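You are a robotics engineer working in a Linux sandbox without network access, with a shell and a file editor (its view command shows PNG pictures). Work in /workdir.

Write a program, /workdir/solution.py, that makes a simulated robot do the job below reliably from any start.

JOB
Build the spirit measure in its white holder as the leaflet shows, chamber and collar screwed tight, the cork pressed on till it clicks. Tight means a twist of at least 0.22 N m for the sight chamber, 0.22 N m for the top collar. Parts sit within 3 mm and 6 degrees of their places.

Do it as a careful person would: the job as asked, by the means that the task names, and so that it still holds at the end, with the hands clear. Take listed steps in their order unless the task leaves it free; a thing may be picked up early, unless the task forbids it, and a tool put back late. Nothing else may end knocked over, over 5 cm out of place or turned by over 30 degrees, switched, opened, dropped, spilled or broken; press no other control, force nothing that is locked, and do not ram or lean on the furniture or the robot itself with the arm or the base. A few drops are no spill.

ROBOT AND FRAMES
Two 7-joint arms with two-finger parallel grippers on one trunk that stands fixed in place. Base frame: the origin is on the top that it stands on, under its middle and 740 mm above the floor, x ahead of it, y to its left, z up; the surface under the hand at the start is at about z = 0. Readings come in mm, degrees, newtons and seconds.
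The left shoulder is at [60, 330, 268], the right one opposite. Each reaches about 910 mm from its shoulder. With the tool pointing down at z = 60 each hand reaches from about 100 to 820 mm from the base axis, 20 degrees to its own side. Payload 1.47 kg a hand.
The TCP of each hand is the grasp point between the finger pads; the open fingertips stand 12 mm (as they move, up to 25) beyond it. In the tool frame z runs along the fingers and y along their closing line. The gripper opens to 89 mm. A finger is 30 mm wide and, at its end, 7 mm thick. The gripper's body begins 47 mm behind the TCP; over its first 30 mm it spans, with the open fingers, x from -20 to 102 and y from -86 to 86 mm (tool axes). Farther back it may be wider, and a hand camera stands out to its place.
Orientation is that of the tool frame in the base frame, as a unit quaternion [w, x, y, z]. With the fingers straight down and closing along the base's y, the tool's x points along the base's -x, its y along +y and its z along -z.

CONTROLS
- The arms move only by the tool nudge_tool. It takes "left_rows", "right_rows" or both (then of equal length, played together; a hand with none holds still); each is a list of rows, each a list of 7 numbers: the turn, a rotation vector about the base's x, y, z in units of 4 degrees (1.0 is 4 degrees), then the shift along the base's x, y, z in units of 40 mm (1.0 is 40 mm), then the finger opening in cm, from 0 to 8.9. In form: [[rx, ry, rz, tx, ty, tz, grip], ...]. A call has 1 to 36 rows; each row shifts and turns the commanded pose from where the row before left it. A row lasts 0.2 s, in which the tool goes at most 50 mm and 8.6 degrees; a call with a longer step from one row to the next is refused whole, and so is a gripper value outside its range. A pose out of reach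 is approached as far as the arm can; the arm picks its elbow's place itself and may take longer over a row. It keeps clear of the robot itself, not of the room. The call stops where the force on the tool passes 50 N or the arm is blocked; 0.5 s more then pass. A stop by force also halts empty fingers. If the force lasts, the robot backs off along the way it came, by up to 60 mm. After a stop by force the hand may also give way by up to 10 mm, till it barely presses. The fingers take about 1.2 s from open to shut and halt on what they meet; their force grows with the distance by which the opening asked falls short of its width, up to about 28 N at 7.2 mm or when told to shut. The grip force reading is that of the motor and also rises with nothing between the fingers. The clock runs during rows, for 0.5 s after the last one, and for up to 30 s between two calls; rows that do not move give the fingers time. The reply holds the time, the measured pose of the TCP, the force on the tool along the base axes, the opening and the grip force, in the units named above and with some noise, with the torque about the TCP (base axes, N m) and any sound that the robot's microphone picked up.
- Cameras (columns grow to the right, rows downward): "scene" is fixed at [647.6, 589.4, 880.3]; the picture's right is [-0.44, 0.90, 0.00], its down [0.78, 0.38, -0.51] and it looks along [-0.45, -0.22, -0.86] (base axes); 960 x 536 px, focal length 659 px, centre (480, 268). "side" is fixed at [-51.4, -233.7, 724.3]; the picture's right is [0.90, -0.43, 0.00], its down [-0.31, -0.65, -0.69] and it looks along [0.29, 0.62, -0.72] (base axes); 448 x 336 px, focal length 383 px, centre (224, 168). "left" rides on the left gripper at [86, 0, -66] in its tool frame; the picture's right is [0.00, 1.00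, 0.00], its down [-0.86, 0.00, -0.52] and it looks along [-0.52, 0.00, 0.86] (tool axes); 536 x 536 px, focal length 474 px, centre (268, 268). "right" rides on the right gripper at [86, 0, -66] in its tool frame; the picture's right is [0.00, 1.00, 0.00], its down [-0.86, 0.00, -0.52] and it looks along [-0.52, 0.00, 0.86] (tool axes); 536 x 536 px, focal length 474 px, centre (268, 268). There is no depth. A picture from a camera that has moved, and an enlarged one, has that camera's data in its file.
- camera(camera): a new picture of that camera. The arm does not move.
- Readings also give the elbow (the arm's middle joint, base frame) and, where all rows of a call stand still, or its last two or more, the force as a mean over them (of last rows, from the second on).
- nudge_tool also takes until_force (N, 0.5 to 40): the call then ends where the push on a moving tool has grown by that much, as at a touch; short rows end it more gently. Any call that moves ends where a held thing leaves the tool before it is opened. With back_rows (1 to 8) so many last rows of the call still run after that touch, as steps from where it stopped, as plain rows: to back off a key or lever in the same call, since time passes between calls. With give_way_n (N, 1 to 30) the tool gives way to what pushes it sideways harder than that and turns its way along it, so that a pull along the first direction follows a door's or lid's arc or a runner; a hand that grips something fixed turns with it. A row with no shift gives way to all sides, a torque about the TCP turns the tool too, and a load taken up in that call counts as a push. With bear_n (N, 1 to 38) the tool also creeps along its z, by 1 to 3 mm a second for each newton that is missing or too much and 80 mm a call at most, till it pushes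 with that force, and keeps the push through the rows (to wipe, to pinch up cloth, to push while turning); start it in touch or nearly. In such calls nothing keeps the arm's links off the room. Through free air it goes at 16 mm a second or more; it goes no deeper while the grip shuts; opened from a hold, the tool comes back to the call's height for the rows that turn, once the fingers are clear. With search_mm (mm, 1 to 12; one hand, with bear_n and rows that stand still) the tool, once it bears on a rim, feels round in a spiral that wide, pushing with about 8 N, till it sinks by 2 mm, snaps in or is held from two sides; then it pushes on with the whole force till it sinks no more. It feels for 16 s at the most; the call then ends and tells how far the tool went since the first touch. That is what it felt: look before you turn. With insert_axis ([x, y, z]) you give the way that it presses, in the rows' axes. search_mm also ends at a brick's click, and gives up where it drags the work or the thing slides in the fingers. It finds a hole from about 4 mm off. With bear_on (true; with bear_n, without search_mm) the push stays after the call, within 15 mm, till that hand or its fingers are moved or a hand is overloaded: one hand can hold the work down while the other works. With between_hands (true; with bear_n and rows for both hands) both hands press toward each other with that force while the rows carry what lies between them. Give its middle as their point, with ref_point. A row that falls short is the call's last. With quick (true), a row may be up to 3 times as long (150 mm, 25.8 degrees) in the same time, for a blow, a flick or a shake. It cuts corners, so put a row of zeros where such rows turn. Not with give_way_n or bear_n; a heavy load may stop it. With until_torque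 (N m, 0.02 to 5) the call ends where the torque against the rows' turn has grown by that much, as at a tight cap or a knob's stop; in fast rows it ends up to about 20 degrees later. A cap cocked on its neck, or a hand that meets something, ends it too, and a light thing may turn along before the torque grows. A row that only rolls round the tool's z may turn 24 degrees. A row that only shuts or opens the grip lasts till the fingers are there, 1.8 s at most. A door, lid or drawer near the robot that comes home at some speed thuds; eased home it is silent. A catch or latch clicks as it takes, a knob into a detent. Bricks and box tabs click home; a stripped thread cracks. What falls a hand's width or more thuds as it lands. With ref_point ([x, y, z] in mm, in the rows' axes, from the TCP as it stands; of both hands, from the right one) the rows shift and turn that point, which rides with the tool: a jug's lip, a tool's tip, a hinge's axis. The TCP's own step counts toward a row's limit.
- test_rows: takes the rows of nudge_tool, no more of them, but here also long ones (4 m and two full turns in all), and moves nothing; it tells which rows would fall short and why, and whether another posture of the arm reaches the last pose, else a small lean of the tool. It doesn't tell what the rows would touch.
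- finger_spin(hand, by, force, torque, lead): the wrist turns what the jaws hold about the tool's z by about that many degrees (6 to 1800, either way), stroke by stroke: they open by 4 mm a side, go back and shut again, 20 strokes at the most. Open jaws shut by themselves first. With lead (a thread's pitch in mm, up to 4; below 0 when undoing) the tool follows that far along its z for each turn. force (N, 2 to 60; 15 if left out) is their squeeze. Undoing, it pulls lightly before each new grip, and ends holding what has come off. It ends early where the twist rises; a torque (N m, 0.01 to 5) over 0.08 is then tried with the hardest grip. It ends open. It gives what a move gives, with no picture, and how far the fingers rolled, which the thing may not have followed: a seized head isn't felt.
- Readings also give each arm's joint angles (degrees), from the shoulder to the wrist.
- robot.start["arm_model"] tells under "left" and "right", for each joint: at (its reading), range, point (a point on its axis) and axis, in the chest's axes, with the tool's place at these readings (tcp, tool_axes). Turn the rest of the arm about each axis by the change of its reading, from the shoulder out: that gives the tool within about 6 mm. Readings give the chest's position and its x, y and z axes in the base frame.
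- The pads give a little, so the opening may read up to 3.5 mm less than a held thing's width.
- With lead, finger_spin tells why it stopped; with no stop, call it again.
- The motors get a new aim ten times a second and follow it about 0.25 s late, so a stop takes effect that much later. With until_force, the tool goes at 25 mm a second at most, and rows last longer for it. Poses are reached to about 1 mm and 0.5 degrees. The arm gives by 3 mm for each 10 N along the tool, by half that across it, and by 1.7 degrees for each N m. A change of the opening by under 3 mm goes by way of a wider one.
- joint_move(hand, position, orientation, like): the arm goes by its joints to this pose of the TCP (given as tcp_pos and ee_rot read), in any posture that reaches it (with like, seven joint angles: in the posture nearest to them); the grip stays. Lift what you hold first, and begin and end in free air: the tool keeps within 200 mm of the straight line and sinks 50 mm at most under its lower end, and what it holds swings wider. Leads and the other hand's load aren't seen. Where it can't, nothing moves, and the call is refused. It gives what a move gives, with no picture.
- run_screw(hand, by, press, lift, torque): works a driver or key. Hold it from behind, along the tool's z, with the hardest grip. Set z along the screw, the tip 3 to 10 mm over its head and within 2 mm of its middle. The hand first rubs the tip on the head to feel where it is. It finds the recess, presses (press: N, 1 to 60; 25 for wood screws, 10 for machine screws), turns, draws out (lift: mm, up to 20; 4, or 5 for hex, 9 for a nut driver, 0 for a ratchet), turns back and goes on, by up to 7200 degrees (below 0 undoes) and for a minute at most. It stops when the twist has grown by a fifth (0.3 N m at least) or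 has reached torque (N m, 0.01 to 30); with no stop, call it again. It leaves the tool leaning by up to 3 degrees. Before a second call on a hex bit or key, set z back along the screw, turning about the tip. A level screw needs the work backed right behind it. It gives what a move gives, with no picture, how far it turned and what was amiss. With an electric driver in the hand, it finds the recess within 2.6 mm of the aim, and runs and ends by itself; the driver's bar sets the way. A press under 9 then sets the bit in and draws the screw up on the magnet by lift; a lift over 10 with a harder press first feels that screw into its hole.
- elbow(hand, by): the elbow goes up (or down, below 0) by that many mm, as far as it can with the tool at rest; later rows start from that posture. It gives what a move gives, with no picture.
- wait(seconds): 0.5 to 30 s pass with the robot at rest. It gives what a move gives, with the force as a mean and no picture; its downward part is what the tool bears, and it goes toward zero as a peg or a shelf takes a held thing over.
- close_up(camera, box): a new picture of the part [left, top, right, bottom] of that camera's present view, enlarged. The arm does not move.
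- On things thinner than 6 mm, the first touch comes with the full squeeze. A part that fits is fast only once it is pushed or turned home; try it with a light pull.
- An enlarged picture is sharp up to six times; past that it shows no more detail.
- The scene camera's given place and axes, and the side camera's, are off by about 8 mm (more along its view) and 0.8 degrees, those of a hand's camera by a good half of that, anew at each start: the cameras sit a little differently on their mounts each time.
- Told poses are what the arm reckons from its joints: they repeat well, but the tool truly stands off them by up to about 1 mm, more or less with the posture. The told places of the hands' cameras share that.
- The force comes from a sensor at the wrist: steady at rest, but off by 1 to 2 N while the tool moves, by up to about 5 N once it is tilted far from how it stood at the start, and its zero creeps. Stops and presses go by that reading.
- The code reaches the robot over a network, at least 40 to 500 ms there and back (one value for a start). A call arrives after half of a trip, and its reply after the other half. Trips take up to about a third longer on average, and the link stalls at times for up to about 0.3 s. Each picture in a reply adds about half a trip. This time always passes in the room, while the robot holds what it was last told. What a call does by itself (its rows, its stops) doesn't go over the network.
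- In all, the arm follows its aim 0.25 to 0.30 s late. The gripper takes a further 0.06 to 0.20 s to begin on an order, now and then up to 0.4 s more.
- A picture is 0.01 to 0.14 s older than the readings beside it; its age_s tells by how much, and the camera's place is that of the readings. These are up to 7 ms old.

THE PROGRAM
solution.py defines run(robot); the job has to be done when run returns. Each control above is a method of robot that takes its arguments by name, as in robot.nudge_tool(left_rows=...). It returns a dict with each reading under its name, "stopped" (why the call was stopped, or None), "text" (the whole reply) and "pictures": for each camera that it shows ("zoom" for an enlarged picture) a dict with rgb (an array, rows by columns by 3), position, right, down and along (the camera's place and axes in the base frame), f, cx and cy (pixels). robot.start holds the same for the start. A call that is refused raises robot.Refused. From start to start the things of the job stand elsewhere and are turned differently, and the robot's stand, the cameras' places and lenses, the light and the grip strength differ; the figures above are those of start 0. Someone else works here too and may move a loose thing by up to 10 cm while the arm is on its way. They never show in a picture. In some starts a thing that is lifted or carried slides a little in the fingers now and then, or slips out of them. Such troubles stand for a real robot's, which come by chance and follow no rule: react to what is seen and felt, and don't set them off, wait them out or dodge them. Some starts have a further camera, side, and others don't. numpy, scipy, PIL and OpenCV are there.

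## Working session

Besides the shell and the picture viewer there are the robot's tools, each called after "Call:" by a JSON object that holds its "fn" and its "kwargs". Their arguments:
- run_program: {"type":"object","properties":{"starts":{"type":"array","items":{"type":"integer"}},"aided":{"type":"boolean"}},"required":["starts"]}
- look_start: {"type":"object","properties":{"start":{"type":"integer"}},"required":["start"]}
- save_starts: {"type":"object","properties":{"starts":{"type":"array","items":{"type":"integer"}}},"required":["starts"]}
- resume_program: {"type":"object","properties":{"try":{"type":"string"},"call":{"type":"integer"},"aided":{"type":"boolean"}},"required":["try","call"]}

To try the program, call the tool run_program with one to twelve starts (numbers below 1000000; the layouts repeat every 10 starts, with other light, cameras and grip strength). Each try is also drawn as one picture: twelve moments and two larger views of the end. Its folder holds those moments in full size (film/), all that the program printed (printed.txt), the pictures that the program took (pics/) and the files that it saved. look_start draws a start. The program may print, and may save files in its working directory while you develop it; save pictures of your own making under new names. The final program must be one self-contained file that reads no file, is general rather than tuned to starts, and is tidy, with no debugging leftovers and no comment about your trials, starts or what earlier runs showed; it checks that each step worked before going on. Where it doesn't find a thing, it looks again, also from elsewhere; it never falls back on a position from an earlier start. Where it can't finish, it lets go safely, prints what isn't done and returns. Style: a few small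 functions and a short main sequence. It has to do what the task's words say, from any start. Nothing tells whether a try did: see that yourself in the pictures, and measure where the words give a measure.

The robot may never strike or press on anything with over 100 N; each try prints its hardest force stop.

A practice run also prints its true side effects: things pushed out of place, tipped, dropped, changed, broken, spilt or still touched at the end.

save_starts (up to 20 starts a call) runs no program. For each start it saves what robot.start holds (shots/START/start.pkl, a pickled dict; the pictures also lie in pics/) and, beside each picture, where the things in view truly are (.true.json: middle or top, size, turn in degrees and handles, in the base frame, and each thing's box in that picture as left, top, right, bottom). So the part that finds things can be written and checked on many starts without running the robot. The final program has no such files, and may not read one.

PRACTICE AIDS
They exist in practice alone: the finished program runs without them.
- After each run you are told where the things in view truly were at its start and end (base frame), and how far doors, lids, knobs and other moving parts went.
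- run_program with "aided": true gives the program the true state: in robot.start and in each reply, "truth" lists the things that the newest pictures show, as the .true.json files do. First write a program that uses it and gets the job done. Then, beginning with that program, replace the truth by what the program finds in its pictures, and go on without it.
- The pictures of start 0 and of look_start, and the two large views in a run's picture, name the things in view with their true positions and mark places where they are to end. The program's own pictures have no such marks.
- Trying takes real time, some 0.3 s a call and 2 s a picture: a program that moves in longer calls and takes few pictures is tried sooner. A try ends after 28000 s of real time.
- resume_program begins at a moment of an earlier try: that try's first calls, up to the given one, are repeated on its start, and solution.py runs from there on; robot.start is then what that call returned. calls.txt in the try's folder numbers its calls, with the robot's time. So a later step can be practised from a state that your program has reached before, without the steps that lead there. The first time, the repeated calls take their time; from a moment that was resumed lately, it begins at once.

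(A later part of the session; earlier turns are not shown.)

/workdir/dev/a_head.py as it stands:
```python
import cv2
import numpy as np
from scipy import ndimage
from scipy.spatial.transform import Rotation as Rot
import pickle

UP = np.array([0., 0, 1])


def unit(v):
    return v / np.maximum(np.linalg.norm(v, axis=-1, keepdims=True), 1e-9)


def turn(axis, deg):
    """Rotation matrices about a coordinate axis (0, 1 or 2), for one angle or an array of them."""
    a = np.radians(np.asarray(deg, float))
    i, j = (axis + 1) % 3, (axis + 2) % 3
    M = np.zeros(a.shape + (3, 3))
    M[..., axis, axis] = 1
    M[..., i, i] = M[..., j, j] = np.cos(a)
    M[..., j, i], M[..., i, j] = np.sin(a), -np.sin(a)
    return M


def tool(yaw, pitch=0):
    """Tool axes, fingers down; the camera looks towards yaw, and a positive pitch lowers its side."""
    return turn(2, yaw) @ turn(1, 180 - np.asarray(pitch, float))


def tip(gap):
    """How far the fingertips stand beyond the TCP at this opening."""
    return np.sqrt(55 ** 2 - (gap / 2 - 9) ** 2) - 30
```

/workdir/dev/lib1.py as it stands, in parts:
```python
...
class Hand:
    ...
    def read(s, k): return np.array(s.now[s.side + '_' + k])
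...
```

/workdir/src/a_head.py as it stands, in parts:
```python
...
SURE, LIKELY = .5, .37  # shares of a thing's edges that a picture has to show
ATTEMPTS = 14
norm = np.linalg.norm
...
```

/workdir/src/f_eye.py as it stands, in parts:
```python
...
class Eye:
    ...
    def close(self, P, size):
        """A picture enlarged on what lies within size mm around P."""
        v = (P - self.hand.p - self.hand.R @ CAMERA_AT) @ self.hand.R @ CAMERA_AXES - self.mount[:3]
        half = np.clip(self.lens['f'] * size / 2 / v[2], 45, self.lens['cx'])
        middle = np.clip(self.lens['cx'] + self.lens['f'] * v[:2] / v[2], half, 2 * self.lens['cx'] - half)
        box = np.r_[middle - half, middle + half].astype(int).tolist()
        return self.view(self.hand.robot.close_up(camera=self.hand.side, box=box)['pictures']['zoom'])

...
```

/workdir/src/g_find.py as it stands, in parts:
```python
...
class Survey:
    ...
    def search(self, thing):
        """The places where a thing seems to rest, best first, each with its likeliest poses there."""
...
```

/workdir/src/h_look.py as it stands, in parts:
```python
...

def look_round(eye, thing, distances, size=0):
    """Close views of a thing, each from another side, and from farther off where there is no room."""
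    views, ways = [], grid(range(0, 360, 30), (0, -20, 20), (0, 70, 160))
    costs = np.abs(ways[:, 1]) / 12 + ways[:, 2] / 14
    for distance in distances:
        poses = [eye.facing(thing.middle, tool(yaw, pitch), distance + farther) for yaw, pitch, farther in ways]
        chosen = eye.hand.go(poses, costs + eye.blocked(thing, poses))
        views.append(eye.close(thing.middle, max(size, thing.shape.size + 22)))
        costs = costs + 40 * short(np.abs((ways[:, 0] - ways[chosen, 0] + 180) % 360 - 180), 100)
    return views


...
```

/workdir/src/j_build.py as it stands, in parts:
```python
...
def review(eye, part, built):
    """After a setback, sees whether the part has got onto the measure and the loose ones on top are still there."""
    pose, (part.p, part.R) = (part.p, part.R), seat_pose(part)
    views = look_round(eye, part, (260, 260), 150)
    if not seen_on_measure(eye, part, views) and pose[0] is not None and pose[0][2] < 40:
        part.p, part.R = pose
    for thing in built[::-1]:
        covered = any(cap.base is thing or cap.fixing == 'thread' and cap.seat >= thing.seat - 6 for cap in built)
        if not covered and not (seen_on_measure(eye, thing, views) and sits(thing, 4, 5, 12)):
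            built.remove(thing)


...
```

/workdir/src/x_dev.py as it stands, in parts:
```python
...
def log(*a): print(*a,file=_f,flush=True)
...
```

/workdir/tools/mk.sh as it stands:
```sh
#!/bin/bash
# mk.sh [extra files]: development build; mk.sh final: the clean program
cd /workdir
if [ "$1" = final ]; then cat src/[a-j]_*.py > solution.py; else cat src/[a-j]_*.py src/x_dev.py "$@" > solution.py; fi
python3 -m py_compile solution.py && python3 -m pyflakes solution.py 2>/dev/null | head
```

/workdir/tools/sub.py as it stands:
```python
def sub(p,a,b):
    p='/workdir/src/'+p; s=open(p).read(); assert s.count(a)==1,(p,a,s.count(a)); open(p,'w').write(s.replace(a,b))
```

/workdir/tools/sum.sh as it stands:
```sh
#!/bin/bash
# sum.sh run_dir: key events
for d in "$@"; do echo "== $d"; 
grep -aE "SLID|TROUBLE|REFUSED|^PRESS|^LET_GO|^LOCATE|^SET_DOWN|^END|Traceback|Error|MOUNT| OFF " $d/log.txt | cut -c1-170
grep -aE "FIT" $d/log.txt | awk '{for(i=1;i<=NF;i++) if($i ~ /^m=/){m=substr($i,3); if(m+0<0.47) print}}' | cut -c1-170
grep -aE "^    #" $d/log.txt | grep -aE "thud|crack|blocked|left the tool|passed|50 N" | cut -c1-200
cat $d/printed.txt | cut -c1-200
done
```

```bash
cd /workdir; d=$(ls -d runs/* | tail -1); echo $d; grep -a -E "RESULT|FIT seen_on|SLID|nudge  .*gap=3[789].* g=[1-9]|Trace|Error" $d/log.txt | sed 's/\[0\.[0-9,.]*\]//' | cut -c1-150 | head -100
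```

```text
runs/055_start200
  FIT seen_on_measure upper seal v1 m=0.74 p=[304.7 350.  113. ] d=[-0.4  0.1 11. ] lean=18.9 yaw=179 ERR=[-0.1 -0.5 -0.1] tilt=19
    #13 637s nudge  p=[299.9 354.1 132.1] lean=11 yaw=175 gap=38.9 g=2.5 F=[ 0.7  0.9 -0.2]    
  SLID upper seal [-1.4 -0.2  3.9] 5.2
RESULT taken
  FIT seen_on_measure upper seal v6 m=0.78 p=[302.6 350.  113.7] d=[-2.5  0.1 11.7] lean=39.3 yaw=179 ERR=[-0.3 -0.4  0. ] tilt=39
RESULT taken
  FIT seen_on_measure upper seal v11 m=0.73 p=[306.1 351.6 113.6] d=[ 1.   1.7 11.6] lean=36.0 yaw=45 ERR=[0.1 0.1 0. ] tilt=36
  SLID upper seal [ 2.  -0.1  1.3] 1.6
RESULT taken
  FIT seen_on_measure upper seal v16 m=0.73 p=[304.6 352.1 113.8] d=[-0.5  2.2 11.8] lean=35.5 yaw=133 ERR=[ 0.3 -0.2 -0.7] tilt=35
    #78 753s nudge  p=[302.5 354.4 133.5] lean=35 yaw=-81 gap=38.9 g=3.4 F=[ 1.3  0.8 -0.4]    
  SLID upper seal [ 2.6 -0.4  1.7] 1.4
RESULT taken
  FIT seen_on_measure upper seal v21 m=0.73 p=[305.3 347.5 113.8] d=[ 0.2 -2.4 11.8] lean=38.9 yaw=-90 ERR=[-0.4 -0.3  0.2] tilt=39
    #99 790s nudge  p=[305.  343.  134.1] lean=39 yaw=100 gap=38.9 g=2.3 F=[0.9 1.1 0.2]    
  SLID upper seal [ 1.5 -0.2  2.7] 2.1
RESULT taken
  FIT seen_on_measure upper seal v26 m=0.73 p=[302.9 348.7 113.5] d=[-2.2 -1.2 11.5] lean=39.5 yaw=178 ERR=[ 0.4 -0.5 -0.1] tilt=40
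    #122 835s nudge  p=[294.1 341.  131.4] lean=13 yaw=23 gap=38.9 g=1.6 F=[0.4 0.7 0.1]    
RESULT taken
  FIT seen_on_measure upper seal v31 m=0.77 p=[304.2 346.9 113.8] d=[-0.9 -3.  11.8] lean=40.1 yaw=-90 ERR=[-0.3  0.  -0.9] tilt=40
    #144 876s nudge  p=[304.1 341.4 133.8] lean=40 yaw=74 gap=38.5 g=1.0 F=[ 0.8  1.  -0.4]    
RESULT taken
  FIT seen_on_measure upper seal v36 m=0.76 p=[303.6 351.9 113.7] d=[-1.5  2.  11.7] lean=38.6 yaw=135 ERR=[0.4 0.3 0. ] tilt=38
RESULT taken
  FIT seen_on_measure upper seal v41 m=0.74 p=[304.5 351.3 113.6] d=[-0.6  1.4 11.6] lean=36.6 yaw=134 ERR=[-0.2 -0.1 -0. ] tilt=36
    #186 953s nudge  p=[302.9 354.5 133.6] lean=37 yaw=115 gap=38.9 g=3.1 F=[ 1.   0.4 -0.7]    
RESULT the upper seal is not seen in the fingers
  FIT seen_on_measure upper seal v48 m=0.75 p=[304.8 350.  113.5] d=[-0.3  0.1 11.5] lean=24.1 yaw=90 ERR=[ 0.3  0.1 -0.8] tilt=24
    #204 986s nudge  p=[306.7 351.2 132.1] lean=24 yaw=-95 gap=38.5 g=2.4 F=[ 0.8  0.1 -0.5]    
  SLID upper seal [ 3.4 -0.2  0. ] 3.9
RESULT taken
  SLID upper seal [0.6 0.2 2.5] 3.4
  FIT seen_on_measure upper seal v53 m=0.74 p=[306.  351.5 113.6] d=[ 0.9  1.6 11.6] lean=39.1 yaw=90 ERR=[-0.3  0.3 -0. ] tilt=39
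    #227 1029s nudge  p=[306.  355.1 133.3] lean=39 yaw=-110 gap=38.9 g=2.2 F=[ 0.9  0.1 -0.3]    
  SLID upper seal [ 1.3 -0.3  1.7] 0.6
RESULT taken
  FIT seen_on_measure upper seal v58 m=0.72 p=[305.1 350.9 113.3] d=[-0.   1.  11.3] lean=33.3 yaw=132 ERR=[ 0.2  0.6 -0.2] tilt=33
RESULT taken
  FIT seen_on_measure upper seal v63 m=0.74 p=[304.9 348.5 113.7] d=[-0.2 -1.4 11.7] lean=31.5 yaw=-135 ERR=[0.1 0.2 0.3] tilt=31
    #269 1105s nudge  p=[302.4 345.2 131.8] lean=31 yaw=-123 gap=38.9 g=1.6 F=[ 0.6  0.8 -0.7]    
  SLID upper seal [-1.8  0.1  2.5] 0.9
RESULT taken
  FIT seen_on_measure upper seal v68 m=0.78 p=[301.9 349.8 114.1] d=[-3.2 -0.1 12.1] lean=41.2 yaw=-180 ERR=[-0.  -0.  -0.6] tilt=41
    #289 1142s nudge  p=[290.  351.5 133. ] lean=14 yaw=-173 gap=38.9 g=1.0 F=[ 0.6  0.4 -0.6]    
    #290 1145s nudge  p=[290.2 351.8 192.8] lean=14 yaw=-173 gap=38.9 g=1.1 F=[ 0.6  0.1 -0.8]    
  SLID upper seal [-0.8 -0.2  2.8] 1.0
RESULT taken
  FIT seen_on_measure upper seal v73 m=0.73 p=[307.2 349.7 113.9] d=[ 2.1 -0.2 11.9] lean=38.9 yaw=0 ERR=[0.  0.  0.2] tilt=38
    #311 1178s nudge  p=[314.6 350.1 134. ] lean=49 yaw=-171 gap=38.9 g=2.0 F=[ 0.3 -0.2 -0.3]    
    #312 1182s nudge  p=[314.1 350.1 194.8] lean=49 yaw=-171 gap=38.2 g=1.0 F=[ 0.4  0.  -0.7]    
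  SLID upper seal [ 2.1 -0.3  2. ] 1.5
RESULT taken
  SLID upper seal [0.8 0.1 4.8] 0.4
  FIT seen_on_measure upper seal v78 m=0.75 p=[306.3 350.1 114.2] d=[ 1.2  0.2 12.2] lean=35.8 yaw=87 ERR=[-0.4  0.2 -0.4] tilt=35
    #331 1212s nudge  p=[308.4 352.  133.8] lean=36 yaw=-140 gap=38.9 g=2.8 F=[ 0.7 -0.4 -0.7]    
  SLID upper seal [ 2.1 -0.   3.6] 0.6
RESULT taken
```

```bash
cd /workdir; sed -i 's/^ATTEMPTS = 14/ATTEMPTS = 20/' src/a_head.py; tools/mk.sh; awk 'length>120' src/[a-j]*.py
```

```text
(no output)
```

Call:
{"fn": "run_program", "kwargs": {"starts": [206,207,208,209,210,211], "aided": true}}

```text
start 206: the program ran to its end; ended at 637 s after 312 calls; force stops 0; side effects: none; picture: runs/056_start206/film.png
truly, at the start (base frame, mm): valve body middle [247.0, 273.0, 30.0], turned -141.0 degrees; valve spring middle [328.0, 352.0, 19.0], turned -17.0 degrees; plunger middle [252.0, 406.0, 25.0], turned -168.0 degrees; chamber seal middle [144.0, 579.0, 21.0], turned 24.0 degrees; chamber seal middle [176.0, 506.0, 21.0], turned 24.0 degrees; size ring middle [176.0, 383.0, 6.0], turned 47.0 degrees; sight chamber middle [395.0, 276.0, 34.0], turned 160.0 degrees; top collar middle [405.0, 395.0, 27.0], turned 37.0 degrees; bottle cork middle [352.0, 169.0, 13.0], turned -128.0 degrees; linen organiser middle [152.0, 910.0, 18.0], turned -180.0 degrees; shaker leaflet middle [559.0, -180.0, 133.0], turned -90.0 degrees; shaker mat middle [255.0, 35.0, 3.0], turned -90.0 degrees; drying board middle [197.0, 558.0, 16.0], turned -66.0 degrees; small shaker middle [250.0, -153.0, 68.0], turned -90.0 degrees; divider middle [380.0, 745.0, 34.0], turned 180.0 degrees; measure leaflet middle [578.0, 396.0, 133.0], turned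 -92.0 degrees
truly, at the end (base frame, mm): valve body middle [311.0, 400.0, 36.0], turned -89.0 degrees; valve spring middle [306.0, 400.0, 65.0], turned -4.0 degrees; plunger middle [306.0, 399.0, 83.0], turned 179.0 degrees; chamber seal middle [305.0, 399.0, 49.0], turned -35.0 degrees; chamber seal middle [305.0, 400.0, 105.0], turned 9.0 degrees; size ring middle [305.0, 400.0, 134.0], turned 32.0 degrees; sight chamber middle [305.0, 400.0, 86.0], turned 175.0 degrees; top collar middle [305.0, 400.0, 135.0], turned 21.0 degrees; bottle cork middle [305.0, 400.0, 153.0], turned -84.0 degrees; measure leaflet middle [578.0, 396.0, 133.0], turned -92.0 degrees; drying board middle [197.0, 558.0, 16.0], turned -66.0 degrees; grip block middle [335.0, -380.0, 61.0], turned -90.0 degrees; mixing ball middle [335.0, -458.0, 26.0], turned 0.0 degrees; shaker tray middle [285.0, -380.0, 7.0], turned -90.0 degrees; divider middle [380.0, 745.0, 34.0], turned 180.0 degrees; divider rest middle [380.0, 745.0, 10.0], turned 180.0 degrees
t=637 real=970 calls=312

start 207: the program ran to its end; ended at 845 s after 390 calls; force stops 0; side effects: none; picture: runs/056_start207/film.png
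truly, at the start (base frame, mm): valve body middle [233.0, 292.0, 30.0], turned 52.0 degrees; valve spring middle [240.0, 416.0, 7.0], turned -90.0 degrees; plunger middle [141.0, 580.0, 25.0], turned -48.0 degrees; chamber seal middle [256.0, 618.0, 21.0], turned -4.0 degrees; chamber seal middle [251.0, 538.0, 21.0], turned -4.0 degrees; size ring middle [381.0, 249.0, 6.0], turned -134.0 degrees; sight chamber middle [430.0, 426.0, 34.0], turned -102.0 degrees; top collar middle [415.0, 336.0, 27.0], turned 47.0 degrees; bottle cork middle [180.0, 213.0, 13.0], turned 12.0 degrees; shaker leaflet middle [559.0, -180.0, 133.0], turned -90.0 degrees; linen organiser middle [152.0, 910.0, 18.0], turned -180.0 degrees; shaker mat middle [255.0, 35.0, 3.0], turned -90.0 degrees; small shaker middle [250.0, -153.0, 68.0], turned -90.0 degrees; drying board middle [293.0, 576.0, 16.0], turned -94.0 degrees; divider middle [380.0, 745.0, 34.0], turned 180.0 degrees; divider rest middle [380.0, 745.0, 10.0], turned 180.0 degrees
truly, at the end (base frame, mm): valve body middle [312.0, 400.0, 36.0], turned -89.0 degrees; valve spring middle [305.0, 400.0, 65.0], turned -123.0 degrees; plunger middle [305.0, 399.0, 83.0], turned -134.0 degrees; chamber seal middle [306.0, 400.0, 49.0], turned -48.0 degrees; chamber seal middle [305.0, 400.0, 105.0], turned -51.0 degrees; size ring middle [306.0, 400.0, 134.0], turned -104.0 degrees; sight chamber middle [305.0, 400.0, 86.0], turned -82.0 degrees; top collar middle [305.0, 400.0, 135.0], turned 63.0 degrees; bottle cork middle [305.0, 400.0, 153.0], turned 41.0 degrees; measure leaflet middle [599.0, 396.0, 133.0], turned -89.0 degrees; drying board middle [293.0, 576.0, 16.0], turned -94.0 degrees; grip block middle [335.0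, -380.0, 61.0], turned -90.0 degrees; mixing ball middle [335.0, -458.0, 26.0], turned 0.0 degrees; shaker tray middle [285.0, -380.0, 7.0], turned -90.0 degrees; divider middle [380.0, 745.0, 34.0], turned 180.0 degrees; neck seal middle [335.0, -302.0, 9.0], turned 0.0 degrees
Setback: the spring is no longer where it was
t=845 real=1240 calls=390

start 208: the program ran to its end; ended at 720 s after 365 calls; force stops 0; side effects: none; picture: runs/056_start208/film.png
truly, at the start (base frame, mm): valve body middle [115.0, 614.0, 30.0], turned 0.0 degrees; valve spring middle [96.0, 419.0, 13.0], turned 78.0 degrees; plunger middle [141.0, 491.0, 25.0], turned -172.0 degrees; chamber seal middle [225.0, 653.0, 21.0], turned 8.0 degrees; chamber seal middle [236.0, 574.0, 21.0], turned 8.0 degrees; size ring middle [437.0, 436.0, 6.0], turned 60.0 degrees; sight chamber middle [248.0, 317.0, 34.0], turned -178.0 degrees; top collar middle [181.0, 345.0, 27.0], turned 107.0 degrees; bottle cork middle [395.0, 325.0, 13.0], turned -6.0 degrees; shaker leaflet middle [559.0, -130.0, 133.0], turned -90.0 degrees; shaker mat middle [255.0, 85.0, 3.0], turned -90.0 degrees; small shaker middle [250.0, -103.0, 68.0], turned -90.0 degrees; measure leaflet middle [592.0, 353.0, 133.0], turned -89.0 degrees; linen organiser middle [152.0, 960.0, 18.0], turned -180.0 degrees; drying board middle [270.0, 619.0, 16.0], turned -82.0 degrees; neck seal middle [335.0, -252.0, 9.0], turned 0.0 degrees
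truly, at the end (base frame, mm): valve body middle [311.0, 450.0, 36.0], turned -89.0 degrees; valve spring middle [305.0, 451.0, 65.0], turned 51.0 degrees; plunger middle [305.0, 451.0, 83.0], turned 160.0 degrees; chamber seal middle [305.0, 451.0, 49.0], turned -21.0 degrees; chamber seal middle [305.0, 449.0, 105.0], turned -24.0 degrees; size ring middle [305.0, 449.0, 134.0], turned 76.0 degrees; sight chamber middle [305.0, 450.0, 86.0], turned -159.0 degrees; top collar middle [305.0, 450.0, 135.0], turned 110.0 degrees; bottle cork middle [305.0, 450.0, 153.0], turned 24.0 degrees; drying board middle [270.0, 619.0, 16.0], turned -82.0 degrees; measure leaflet middle [592.0, 353.0, 133.0], turned -89.0 degrees; grip block middle [335.0, -330.0, 61.0], turned -90.0 degrees; mixing ball middle [335.0, -408.0, 26.0], turned 0.0 degrees; divider middle [380.0, 795.0, 34.0], turned 180.0 degrees; shaker tray middle [285.0, -330.0, 7.0], turned -90.0 degrees; divider rest middle [380.0, 795.0, 10.0], turned 180.0 degrees
t=720 real=1052 calls=365

start 209: the program ran to its end; ended at 788 s after 375 calls; force stops 0; side effects: none; picture: runs/056_start209/film.png
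truly, at the start (base frame, mm): valve body middle [158.0, 483.0, 30.0], turned 83.0 degrees; valve spring middle [340.0, 266.0, 13.0], turned -83.0 degrees; plunger middle [374.0, 675.0, 25.0], turned 167.0 degrees; chamber seal middle [262.0, 585.0, 21.0], turned 13.0 degrees; chamber seal middle [281.0, 507.0, 21.0], turned 13.0 degrees; size ring middle [322.0, 204.0, 6.0], turned 96.0 degrees; sight chamber middle [434.0, 415.0, 34.0], turned 73.0 degrees; top collar middle [233.0, 225.0, 27.0], turned 135.0 degrees; bottle cork middle [428.0, 323.0, 13.0], turned 81.0 degrees; linen organiser middle [152.0, 910.0, 18.0], turned -180.0 degrees; shaker mat middle [255.0, 35.0, 3.0], turned -90.0 degrees; small shaker middle [250.0, -153.0, 68.0], turned -90.0 degrees; shaker leaflet middle [559.0, -180.0, 133.0], turned -90.0 degrees; divider middle [380.0, 745.0, 34.0], turned 180.0 degrees; drying board middle [310.0, 555.0, 16.0], turned -77.0 degrees; divider rest middle [380.0, 745.0, 10.0], turned 180.0 degrees
truly, at the end (base frame, mm): valve body middle [312.0, 400.0, 36.0], turned -89.0 degrees; valve spring middle [305.0, 400.0, 65.0], turned -48.0 degrees; plunger middle [305.0, 399.0, 83.0], turned -160.0 degrees; chamber seal middle [305.0, 399.0, 105.0], turned 149.0 degrees; chamber seal middle [305.0, 400.0, 49.0], turned 45.0 degrees; size ring middle [306.0, 400.0, 134.0], turned 126.0 degrees; sight chamber middle [305.0, 400.0, 86.0], turned 92.0 degrees; top collar middle [305.0, 400.0, 135.0], turned 150.0 degrees; bottle cork middle [305.0, 400.0, 153.0], turned 111.0 degrees; drying board middle [310.0, 555.0, 16.0], turned -77.0 degrees; measure leaflet middle [589.0, 321.0, 133.0], turned -94.0 degrees; grip block middle [335.0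, -380.0, 61.0], turned -90.0 degrees; mixing ball middle [335.0, -458.0, 26.0], turned 0.0 degrees; shaker tray middle [285.0, -380.0, 7.0], turned -90.0 degrees; divider middle [380.0, 745.0, 34.0], turned 180.0 degrees; divider rest middle [380.0, 745.0, 10.0], turned 180.0 degrees
Setback: the spring is no longer where it was
t=788 real=1174 calls=375

start 210: the program ran to its end; ended at 782 s after 323 calls; force stops 0; side effects: none; picture: runs/056_start210/film.png
truly, at the start (base frame, mm): valve body middle [121.0, 202.0, 30.0], turned -70.0 degrees; valve spring middle [196.0, 595.0, 13.0], turned -118.0 degrees; plunger middle [147.0, 558.0, 25.0], turned 119.0 degrees; chamber seal middle [318.0, 580.0, 21.0], turned -3.0 degrees; chamber seal middle [314.0, 500.0, 21.0], turned -3.0 degrees; size ring middle [389.0, 370.0, 6.0], turned -146.0 degrees; sight chamber middle [221.0, 296.0, 34.0], turned -58.0 degrees; top collar middle [97.0, 79.0, 27.0], turned 56.0 degrees; bottle cork middle [216.0, 356.0, 13.0], turned -73.0 degrees; linen organiser middle [152.0, 860.0, 18.0], turned -180.0 degrees; shaker mat middle [255.0, -15.0, 3.0], turned -90.0 degrees; small shaker middle [250.0, -203.0, 68.0], turned -90.0 degrees; shaker leaflet middle [559.0, -230.0, 133.0], turned -90.0 degrees; divider middle [380.0, 695.0, 34.0], turned 180.0 degrees; measure leaflet middle [611.0, 313.0, 133.0], turned -89.0 degrees; divider rest middle [380.0, 695.0, 10.0], turned 180.0 degrees
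truly, at the end (base frame, mm): valve body middle [312.0, 350.0, 36.0], turned -89.0 degrees; valve spring middle [305.0, 350.0, 65.0], turned -178.0 degrees; plunger middle [305.0, 350.0, 83.0], turned 57.0 degrees; chamber seal middle [306.0, 350.0, 49.0], turned -49.0 degrees; chamber seal middle [305.0, 351.0, 105.0], turned -18.0 degrees; size ring middle [306.0, 350.0, 134.0], turned -150.0 degrees; sight chamber middle [305.0, 350.0, 86.0], turned -52.0 degrees; top collar middle [305.0, 350.0, 135.0], turned 76.0 degrees; bottle cork middle [305.0, 350.0, 153.0], turned -118.0 degrees; drying board middle [356.0, 537.0, 16.0], turned -93.0 degrees; measure leaflet middle [611.0, 313.0, 133.0], turned -89.0 degrees; grip block middle [335.0, -430.0, 61.0], turned -90.0 degrees; mixing ball middle [335.0, -508.0, 26.0], turned 0.0 degrees; shaker tray middle [285.0, -430.0, 7.0], turned -90.0 degrees; divider middle [380.0, 695.0, 34.0], turned 180.0 degrees; neck seal middle [335.0, -352.0, 9.0], turned 0.0 degrees
t=781 real=1108 calls=323

start 211: the program ran to its end; ended at 807 s after 369 calls; force stops 0; side effects: none; picture: runs/056_start211/film.png
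truly, at the start (base frame, mm): valve body middle [99.0, 578.0, 30.0], turned -36.0 degrees; valve spring middle [357.0, 609.0, 13.0], turned -84.0 degrees; plunger middle [362.0, 548.0, 25.0], turned 141.0 degrees; chamber seal middle [214.0, 677.0, 21.0], turned 0.0 degrees; chamber seal middle [214.0, 597.0, 21.0], turned 0.0 degrees; size ring middle [192.0, 466.0, 6.0], turned 9.0 degrees; sight chamber middle [308.0, 305.0, 34.0], turned -45.0 degrees; top collar middle [228.0, 280.0, 27.0], turned 27.0 degrees; bottle cork middle [336.0, 214.0, 13.0], turned -36.0 degrees; shaker leaflet middle [559.0, -130.0, 133.0], turned -90.0 degrees; small shaker middle [250.0, -103.0, 68.0], turned -90.0 degrees; shaker mat middle [255.0, 85.0, 3.0], turned -90.0 degrees; drying board middle [254.0, 637.0, 16.0], turned -90.0 degrees; linen organiser middle [152.0, 960.0, 18.0], turned -180.0 degrees; divider middle [380.0, 795.0, 34.0], turned 180.0 degrees; grip block middle [335.0, -330.0, 61.0], turned -90.0 degrees
truly, at the end (base frame, mm): valve body middle [312.0, 449.0, 36.0], turned -89.0 degrees; plunger middle [305.0, 450.0, 83.0], turned 128.0 degrees; chamber seal middle [305.0, 449.0, 49.0], turned -40.0 degrees; chamber seal middle [305.0, 449.0, 105.0], turned -43.0 degrees; size ring middle [305.0, 448.0, 134.0], turned -32.0 degrees; sight chamber middle [305.0, 449.0, 86.0], turned -24.0 degrees; top collar middle [305.0, 449.0, 135.0], turned 45.0 degrees; bottle cork middle [305.0, 449.0, 153.0], turned -28.0 degrees; measure leaflet middle [522.0, 441.0, 133.0], turned -94.0 degrees; drying board middle [254.0, 637.0, 16.0], turned -90.0 degrees; grip block middle [335.0, -330.0, 61.0], turned -90.0 degrees; mixing ball middle [335.0, -408.0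, 26.0], turned 0.0 degrees; divider middle [380.0, 795.0, 34.0], turned 180.0 degrees; shaker tray middle [285.0, -330.0, 7.0], turned -90.0 degrees; divider rest middle [380.0, 795.0, 10.0], turned 180.0 degrees
Setback: the arm was stopped: stopped (left hand): the held thing left the tool; the commanded pose is now the measured one
t=807 real=1114 calls=369
```

```bash
cd /workdir; tools/sum.sh runs/056_*
```

```text
== runs/056_start206
LOCATE holder call 3 t=6 real=4
  MOUNT [-370.  174.  100.   -6.   19.   -7.]
  SLID upper seal [1.1 0.1 2.1] 0.3
LET_GO  call 311 t=636 real=969
END t=637 real=970 calls=312 mem=604
t=637 real=970 calls=312
== runs/056_start207
LOCATE holder call 3 t=6 real=4
  MOUNT [114. 388. -53.  39.  30.  43.]
  TROUBLE in pick: the spring is no longer where it was
  TROUBLE in take: the spring is no longer where it was
  TROUBLE in add: the spring is no longer where it was
LET_GO  call 118 t=258 real=401
LOCATE holder call 119 t=260 real=402
SET_DOWN  call 177 t=402 real=601
  SLID lower seal [ 1.5  0.  -2.1] 1.5
  SLID upper seal [ 1.6 -0.1 -2.1] 1.7
  SLID upper seal [0.4 0.2 0.7] 6.0
LET_GO  call 389 t=843 real=1239
END t=845 real=1240 calls=390 mem=618
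  FIT pick spring v29 m=0.19 p=[255.1 415.3   7.8] d=[1.8 0.1 0.2] lean=90.2 yaw=-92 ERR=[ 68.1 -38.1   0.7] tilt=90
  FIT seen_on_measure[0.39,0.36,0.37,0.33,0.39,0.35,0.29,0.24,0.27,0.26,0.25,0.24,0.37,0.37,0.39,0.34,0.38,0.38] spring v30 m=0.39 p=[304.7 398.3  47.5] d=[-0.5 -1.  -4. 
  FIT inspect[0.09,0.1,0.09,0.1,0.09,0.1,0.1,0.1,0.09,0.09,0.09,0.1] spring v34 m=0.10 p=[254.  415.7   6.7] d=[-1.   0.4 -1.1] lean=94.7 yaw=76 ERR=[ 67.1 -37.6  -1.4] t
  FIT inspect[0.09,0.09,0.1,0.1,0.09,0.09,0.09,0.1,0.09,0.09,0.09,0.1,0.09,0.1,0.1,0.1,0.1,0.1,0.1,0.09,0.09,0.1,0.1,0.09,0.09,0.09,0.1,0.09,0.1,0.09,0.09,0.09,0.1,0.09,0
  FIT sight_base valve body v59 m=0.44 p=[305.4 399.    6. ] d=[ 0.2 -0.1 -0. ] lean=0.4 yaw=-180 ERR=[-13.   -0.8  -0. ] tilt=0
  FIT check_grip lower seal v61 m=0.46 p=[306.  398.6  62.4] d=[ 0.4 -0.3  0.7] lean=3.4 yaw=120 ERR=[ 0.9 -1.2  1.4] tilt=2
Setback: the spring is no longer where it was
t=845 real=1240 calls=390
== runs/056_start208
LOCATE holder call 3 t=6 real=5
  MOUNT [ -14.  222. -879.   25.  -35.    4.]
SET_DOWN  call 148 t=261 real=390
LET_GO  call 364 t=718 real=1051
END t=720 real=1052 calls=365 mem=579
t=720 real=1052 calls=365
== runs/056_start209
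LOCATE holder call 2 t=4 real=3
  MOUNT [-284.  531. -244.    9.  -25.   37.]
  TROUBLE in pick: the spring is no longer where it was
  TROUBLE in take: the spring is no longer where it was
  TROUBLE in add: the spring is no longer where it was
LET_GO  call 116 t=244 real=379
LOCATE holder call 117 t=246 real=380
  SLID upper seal [ 0.6 -0.5 -1.9] 1.8
LET_GO  call 374 t=787 real=1173
END t=788 real=1174 calls=375 mem=596
  FIT pick spring v29 m=0.12 p=[339.6 265.8  -0.1] d=[ 0.1  0.2 -0.1] lean=0.0 yaw=-62 ERR=[65.6 44.8 -0.1] tilt=0
  FIT seen_on_measure[0.36,0.42,0.35,0.37,0.36,0.34,0.28,0.27,0.28,0.27,0.29,0.35,0.43,0.44,0.41,0.44,0.42,0.42] spring v30 m=0.44 p=[300.8 407.4  48.3] d=[-4.8  7.8 -4.1
  FIT inspect[0.09,0.08,0.09,0.08,0.08,0.08,0.08,0.08,0.08,0.08,0.08,0.08] spring v36 m=0.08 p=[340.6 267.1   0.2] d=[1.  1.3 0.3] lean=3.8 yaw=20 ERR=[66.1 45.4  0.2] ti
  FIT inspect[0.08,0.08,0.08,0.08,0.08,0.08,0.09,0.09,0.08,0.08,0.08,0.07,0.08,0.08,0.08,0.07,0.07,0.08,0.08,0.08,0.08,0.08,0.08,0.08] spring v38 m=0.08 p=[340.9 267.1  -
Setback: the spring is no longer where it was
t=788 real=1174 calls=375
== runs/056_start210
LOCATE holder call 3 t=6 real=4
  MOUNT [  -7. -728. -325.   58.    7.  -47.]
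  SLID upper seal [ 0.2 -0.2  2.8] 17.5
  SLID upper seal [-0.   0.1  0. ] 4.3
LET_GO  call 322 t=779 real=1107
END t=781 real=1108 calls=323 mem=607
  FIT check_grip upper seal v62 m=0.29 p=[304.8 350.1 118.1] d=[-0.  0. -0.] lean=5.5 yaw=60 ERR=[-0.1 -0.6  5.1] tilt=17
t=781 real=1108 calls=323
== runs/056_start211
LOCATE holder call 2 t=5 real=4
  MOUNT [ 405.   14. -504.   -6.   23.  -48.]
  SLID lower seal [-3.4 -0.2  4.4] 6.4
  SLID upper seal [-0.1 -0.   0.1] 5.0
  TROUBLE in put_on: the arm was stopped: stopped (left hand): the held thing left the tool; the commanded pose is now the measured one
  TROUBLE in add: the arm was stopped: stopped (left hand): the held thing left the tool; the commanded pose is now the measured one
LET_GO  call 300 t=690 real=976
LOCATE holder call 302 t=691 real=978
LET_GO  call 368 t=805 real=1113
END t=807 real=1114 calls=369 mem=594
  FIT check_grip lower seal v49 m=0.37 p=[306.8 449.3  50.2] d=[-0.1 -0.1  0.1] lean=2.5 yaw=-30 ERR=[ 0.9 -1.7  4.2] tilt=1
  FIT check_grip lower seal v50 m=0.37 p=[307.8 448.9  47.6] d=[-0. -0. -0.] lean=6.2 yaw=-30 ERR=[ 2.1 -2.3  1.6] tilt=1
  FIT seen_on_measure[0.34,0.26,0.33] cork v83 m=0.33 p=[305.2 450.1 128.6] d=[  0.5   1.5 -10.8] lean=5.5 yaw=30 ERR=[-45.9 180.8 128.6] tilt=0
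    #300 690s joint  p=[304.7 449.4 219.8] lean=1 yaw=75 gap=16.7 g=0.0 F=[-1.   0.9 -0.4] q=[ -25  -41   -2  153    0   67 -131] stopped (left hand): the held thing left the tool; the commanded pose 
Setback: the arm was stopped: stopped (left hand): the held thing left the tool; the commanded pose is now the measured one
t=807 real=1114 calls=369
```

```bash
cd /workdir; cat > an/som.py <<'E'
import re,glob,numpy as np,collections
S=collections.defaultdict(lambda:([],[]))
seat={'valve body':6,'spring':52,'plunger':58,'lower seal':46,'upper seal':102,'sight chamber':52,'top collar':108,'size ring':128,'cork':139.4}
for f in sorted(glob.glob('/workdir/runs/0[3-9]*/log.txt')):
    if f<'/workdir/runs/036': continue
    for l in open(f,errors='ignore'):
        m=re.search(r'FIT seen_on_measure\[.*?\] (.*?) v(\d+) m=([\d.]+) p=\[(.*?)\] d=\[(.*?)\] lean=([\d.]+).*ERR=\[(.*?)\]',l)
        if not m: continue
        p,d,e=(np.array(m[k].split(),float) for k in (4,5,7)); there=np.linalg.norm(e)<20
        S[m[1]][there].append((float(m[3]),round(p[2]-seat[m[1]],1),round(np.hypot(*d[:2]),1),float(m[6]),f.split('/')[-2][:3]+'_'+f.split('/')[-2][9:]+'v'+m[2]))
for k,(no,yes) in S.items():
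    print(k,len(no),len(yes)); print('  absent ',[tuple(map(lambda x:x if isinstance(x,str) else float(x),t)) for t in sorted(no,reverse=True)[:5]]); print('  present',[tuple(map(lambda x:x if isinstance(x,str) else float(x),t)) for t in sorted(yes)[:4]])
E
python3 an/som.py
```

```text
Traceback (most recent call last):
  File "/workdir/an/som.py", line 10, in <module>
    S[m[1]][there].append((float(m[3]),round(p[2]-seat[m[1]],1),round(np.hypot(*d[:2]),1),float(m[6]),f.split('/')[-2][:3]+'_'+f.split('/')[-2][9:]+'v'+m[2]))
    ~~~~~~~^^^^^^^
TypeError: tuple indices must be integers or slices, not numpy.bool
```

```bash
cd /workdir; sed -i 's/there=np.linalg.norm(e)<20/there=int(np.linalg.norm(e)<20)/' an/som.py; python3 an/som.py
```

```text
spring 65 37
  absent  [(0.46, -3.4, 9.7, 28.2, '045_130v77'), (0.46, -3.5, 9.0, 29.5, '045_130v201'), (0.46, -4.7, 7.7, 25.6, '044_124v30'), (0.45, -3.5, 10.0, 28.9, '045_130v169'), (0.45, -4.0, 9.1, 28.4, '046_130v31')]
  present [(0.51, -0.1, 2.9, 6.7, '045_135v191'), (0.52, 2.6, 2.3, 5.5, '045_135v173'), (0.53, -0.3, 4.1, 9.7, '049_159v61'), (0.53, -0.1, 0.7, 0.9, '043_110v23')]
valve body 51 75
  absent  [(0.29, -5.3, 7.4, 2.6, '045_133v111'), (0.27, 8.1, 2.5, 5.4, '049_157v65'), (0.27, 8.1, 2.2, 4.9, '038_30v55'), (0.26, 7.7, 2.7, 4.5, '049_155v87'), (0.26, 7.1, 2.8, 3.6, '049_157v153')]
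  present [(0.24, 3.5, 9.6, 5.3, '045_133v129'), (0.24, 8.3, 0.8, 3.6, '045_133v143'), (0.24, 8.6, 2.7, 4.7, '045_133v93'), (0.24, 9.3, 12.7, 10.8, '045_133v159')]
top collar 25 0
  absent  [(0.25, -5.1, 1.6, 9.5, '045_131v159'), (0.24, -2.6, 0.3, 7.3, '045_131v179'), (0.23, -5.0, 1.4, 10.2, '045_131v129'), (0.22, -2.1, 0.3, 8.4, '045_131v199'), (0.22, -3.2, 0.9, 10.5, '045_131v215')]
  present []
upper seal 5 68
  absent  [(0.45, -4.5, 1.3, 7.5, '045_131v99'), (0.44, -2.9, 1.6, 18.3, '045_131v89'), (0.44, -3.9, 1.8, 18.4, '046_131v81'), (0.43, -4.1, 1.4, 5.2, '045_131v115'), (0.42, -3.2, 1.7, 13.2, '046_134v90')]
  present [(0.34, -4.2, 1.3, 8.1, '053_200v13'), (0.68, -1.0, 0.4, 0.9, '036_117v98'), (0.69, -0.9, 1.0, 0.2, '049_156v160'), (0.69, -0.8, 0.8, 0.3, '045_131v235')]
lower seal 9 16
  absent  [(0.45, -1.0, 1.7, 15.8, '046_132v88'), (0.44, 1.2, 2.9, 22.9, '049_156v62'), (0.43, 1.5, 2.2, 16.9, '049_156v69'), (0.43, -0.3, 1.9, 16.7, '045_131v45'), (0.43, -3.3, 1.3, 17.1, '046_132v81')]
  present [(0.5, 11.9, 1.4, 19.7, '036_118v74'), (0.65, -0.5, 1.2, 0.4, '047_140v69'), (0.68, 14.6, 1.5, 36.2, '046_130v91'), (0.69, -0.3, 0.9, 0.5, '046_130v109')]
plunger 33 17
  absent  [(0.35, -17.3, 3.3, 3.6, '049_159v81'), (0.33, -2.9, 6.6, 8.8, '043_110v33'), (0.32, -2.9, 13.4, 20.2, '049_159v134'), (0.31, -4.9, 3.5, 10.9, '045_135v117'), (0.31, -5.1, 3.6, 10.2, '049_159v89')]
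  present [(0.72, -0.1, 0.7, 0.3, '046_132v90'), (0.73, -0.4, 1.0, 0.1, '046_132v83'), (0.74, 0.0, 0.7, 0.3, '048_147v61'), (0.74, 0.1, 1.5, 0.4, '046_135v73')]
sight chamber 6 0
  absent  [(0.23, -7.1, 2.2, 9.7, '048_147v57'), (0.22, -8.4, 0.8, 2.8, '038_120v60'), (0.2, -5.0, 1.6, 7.2, '046_130v107'), (0.19, -8.0, 2.1, 7.1, '047_140v67'), (0.18, -4.4, 0.4, 2.4, '049_158v80')]
  present []
cork 4 0
  absent  [(0.34, -13.8, 4.4, 1.0, '043_110v101'), (0.33, -10.8, 1.6, 5.5, '056_211v83'), (0.32, 0.1, 10.1, 14.9, '045_133v238'), (0.2, 11.6, 6.0, 6.9, '046_131v137')]
  present []
size ring 4 4
  absent  [(0.34, -6.9, 3.5, 14.0, '046_135v158'), (0.33, -8.2, 4.0, 11.4, '049_153v143'), (0.31, 2.6, 5.3, 31.5, '047_141v77'), (0.26, 1.9, 4.4, 22.2, '045_133v226')]
  present [(0.78, 0.1, 0.5, 0.9, '056_211v85'), (0.78, 0.4, 1.2, 0.8, '046_131v139'), (0.78, 0.9, 0.2, 1.0, '045_133v240'), (0.79, 0.5, 0.8, 1.4, '043_110v103')]
```

```bash
cd /workdir; python3 - <<'E'
exec(open('/workdir/tools/sub.py').read())
sub('h_look.py',"def look_round(eye, thing, distances, size=0):","def look_round(eye, thing, distances, margin=22):")
sub('h_look.py',"eye.close(thing.middle, max(size, thing.shape.size + 22))","eye.close(thing.middle, thing.shape.size + margin)")
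sub('j_build.py',"look_round(eye, part, (260, 260), 150)","look_round(eye, part, (260, 260), 70)")
E
tools/mk.sh ex/inject.py
```

```text
(no output)
```

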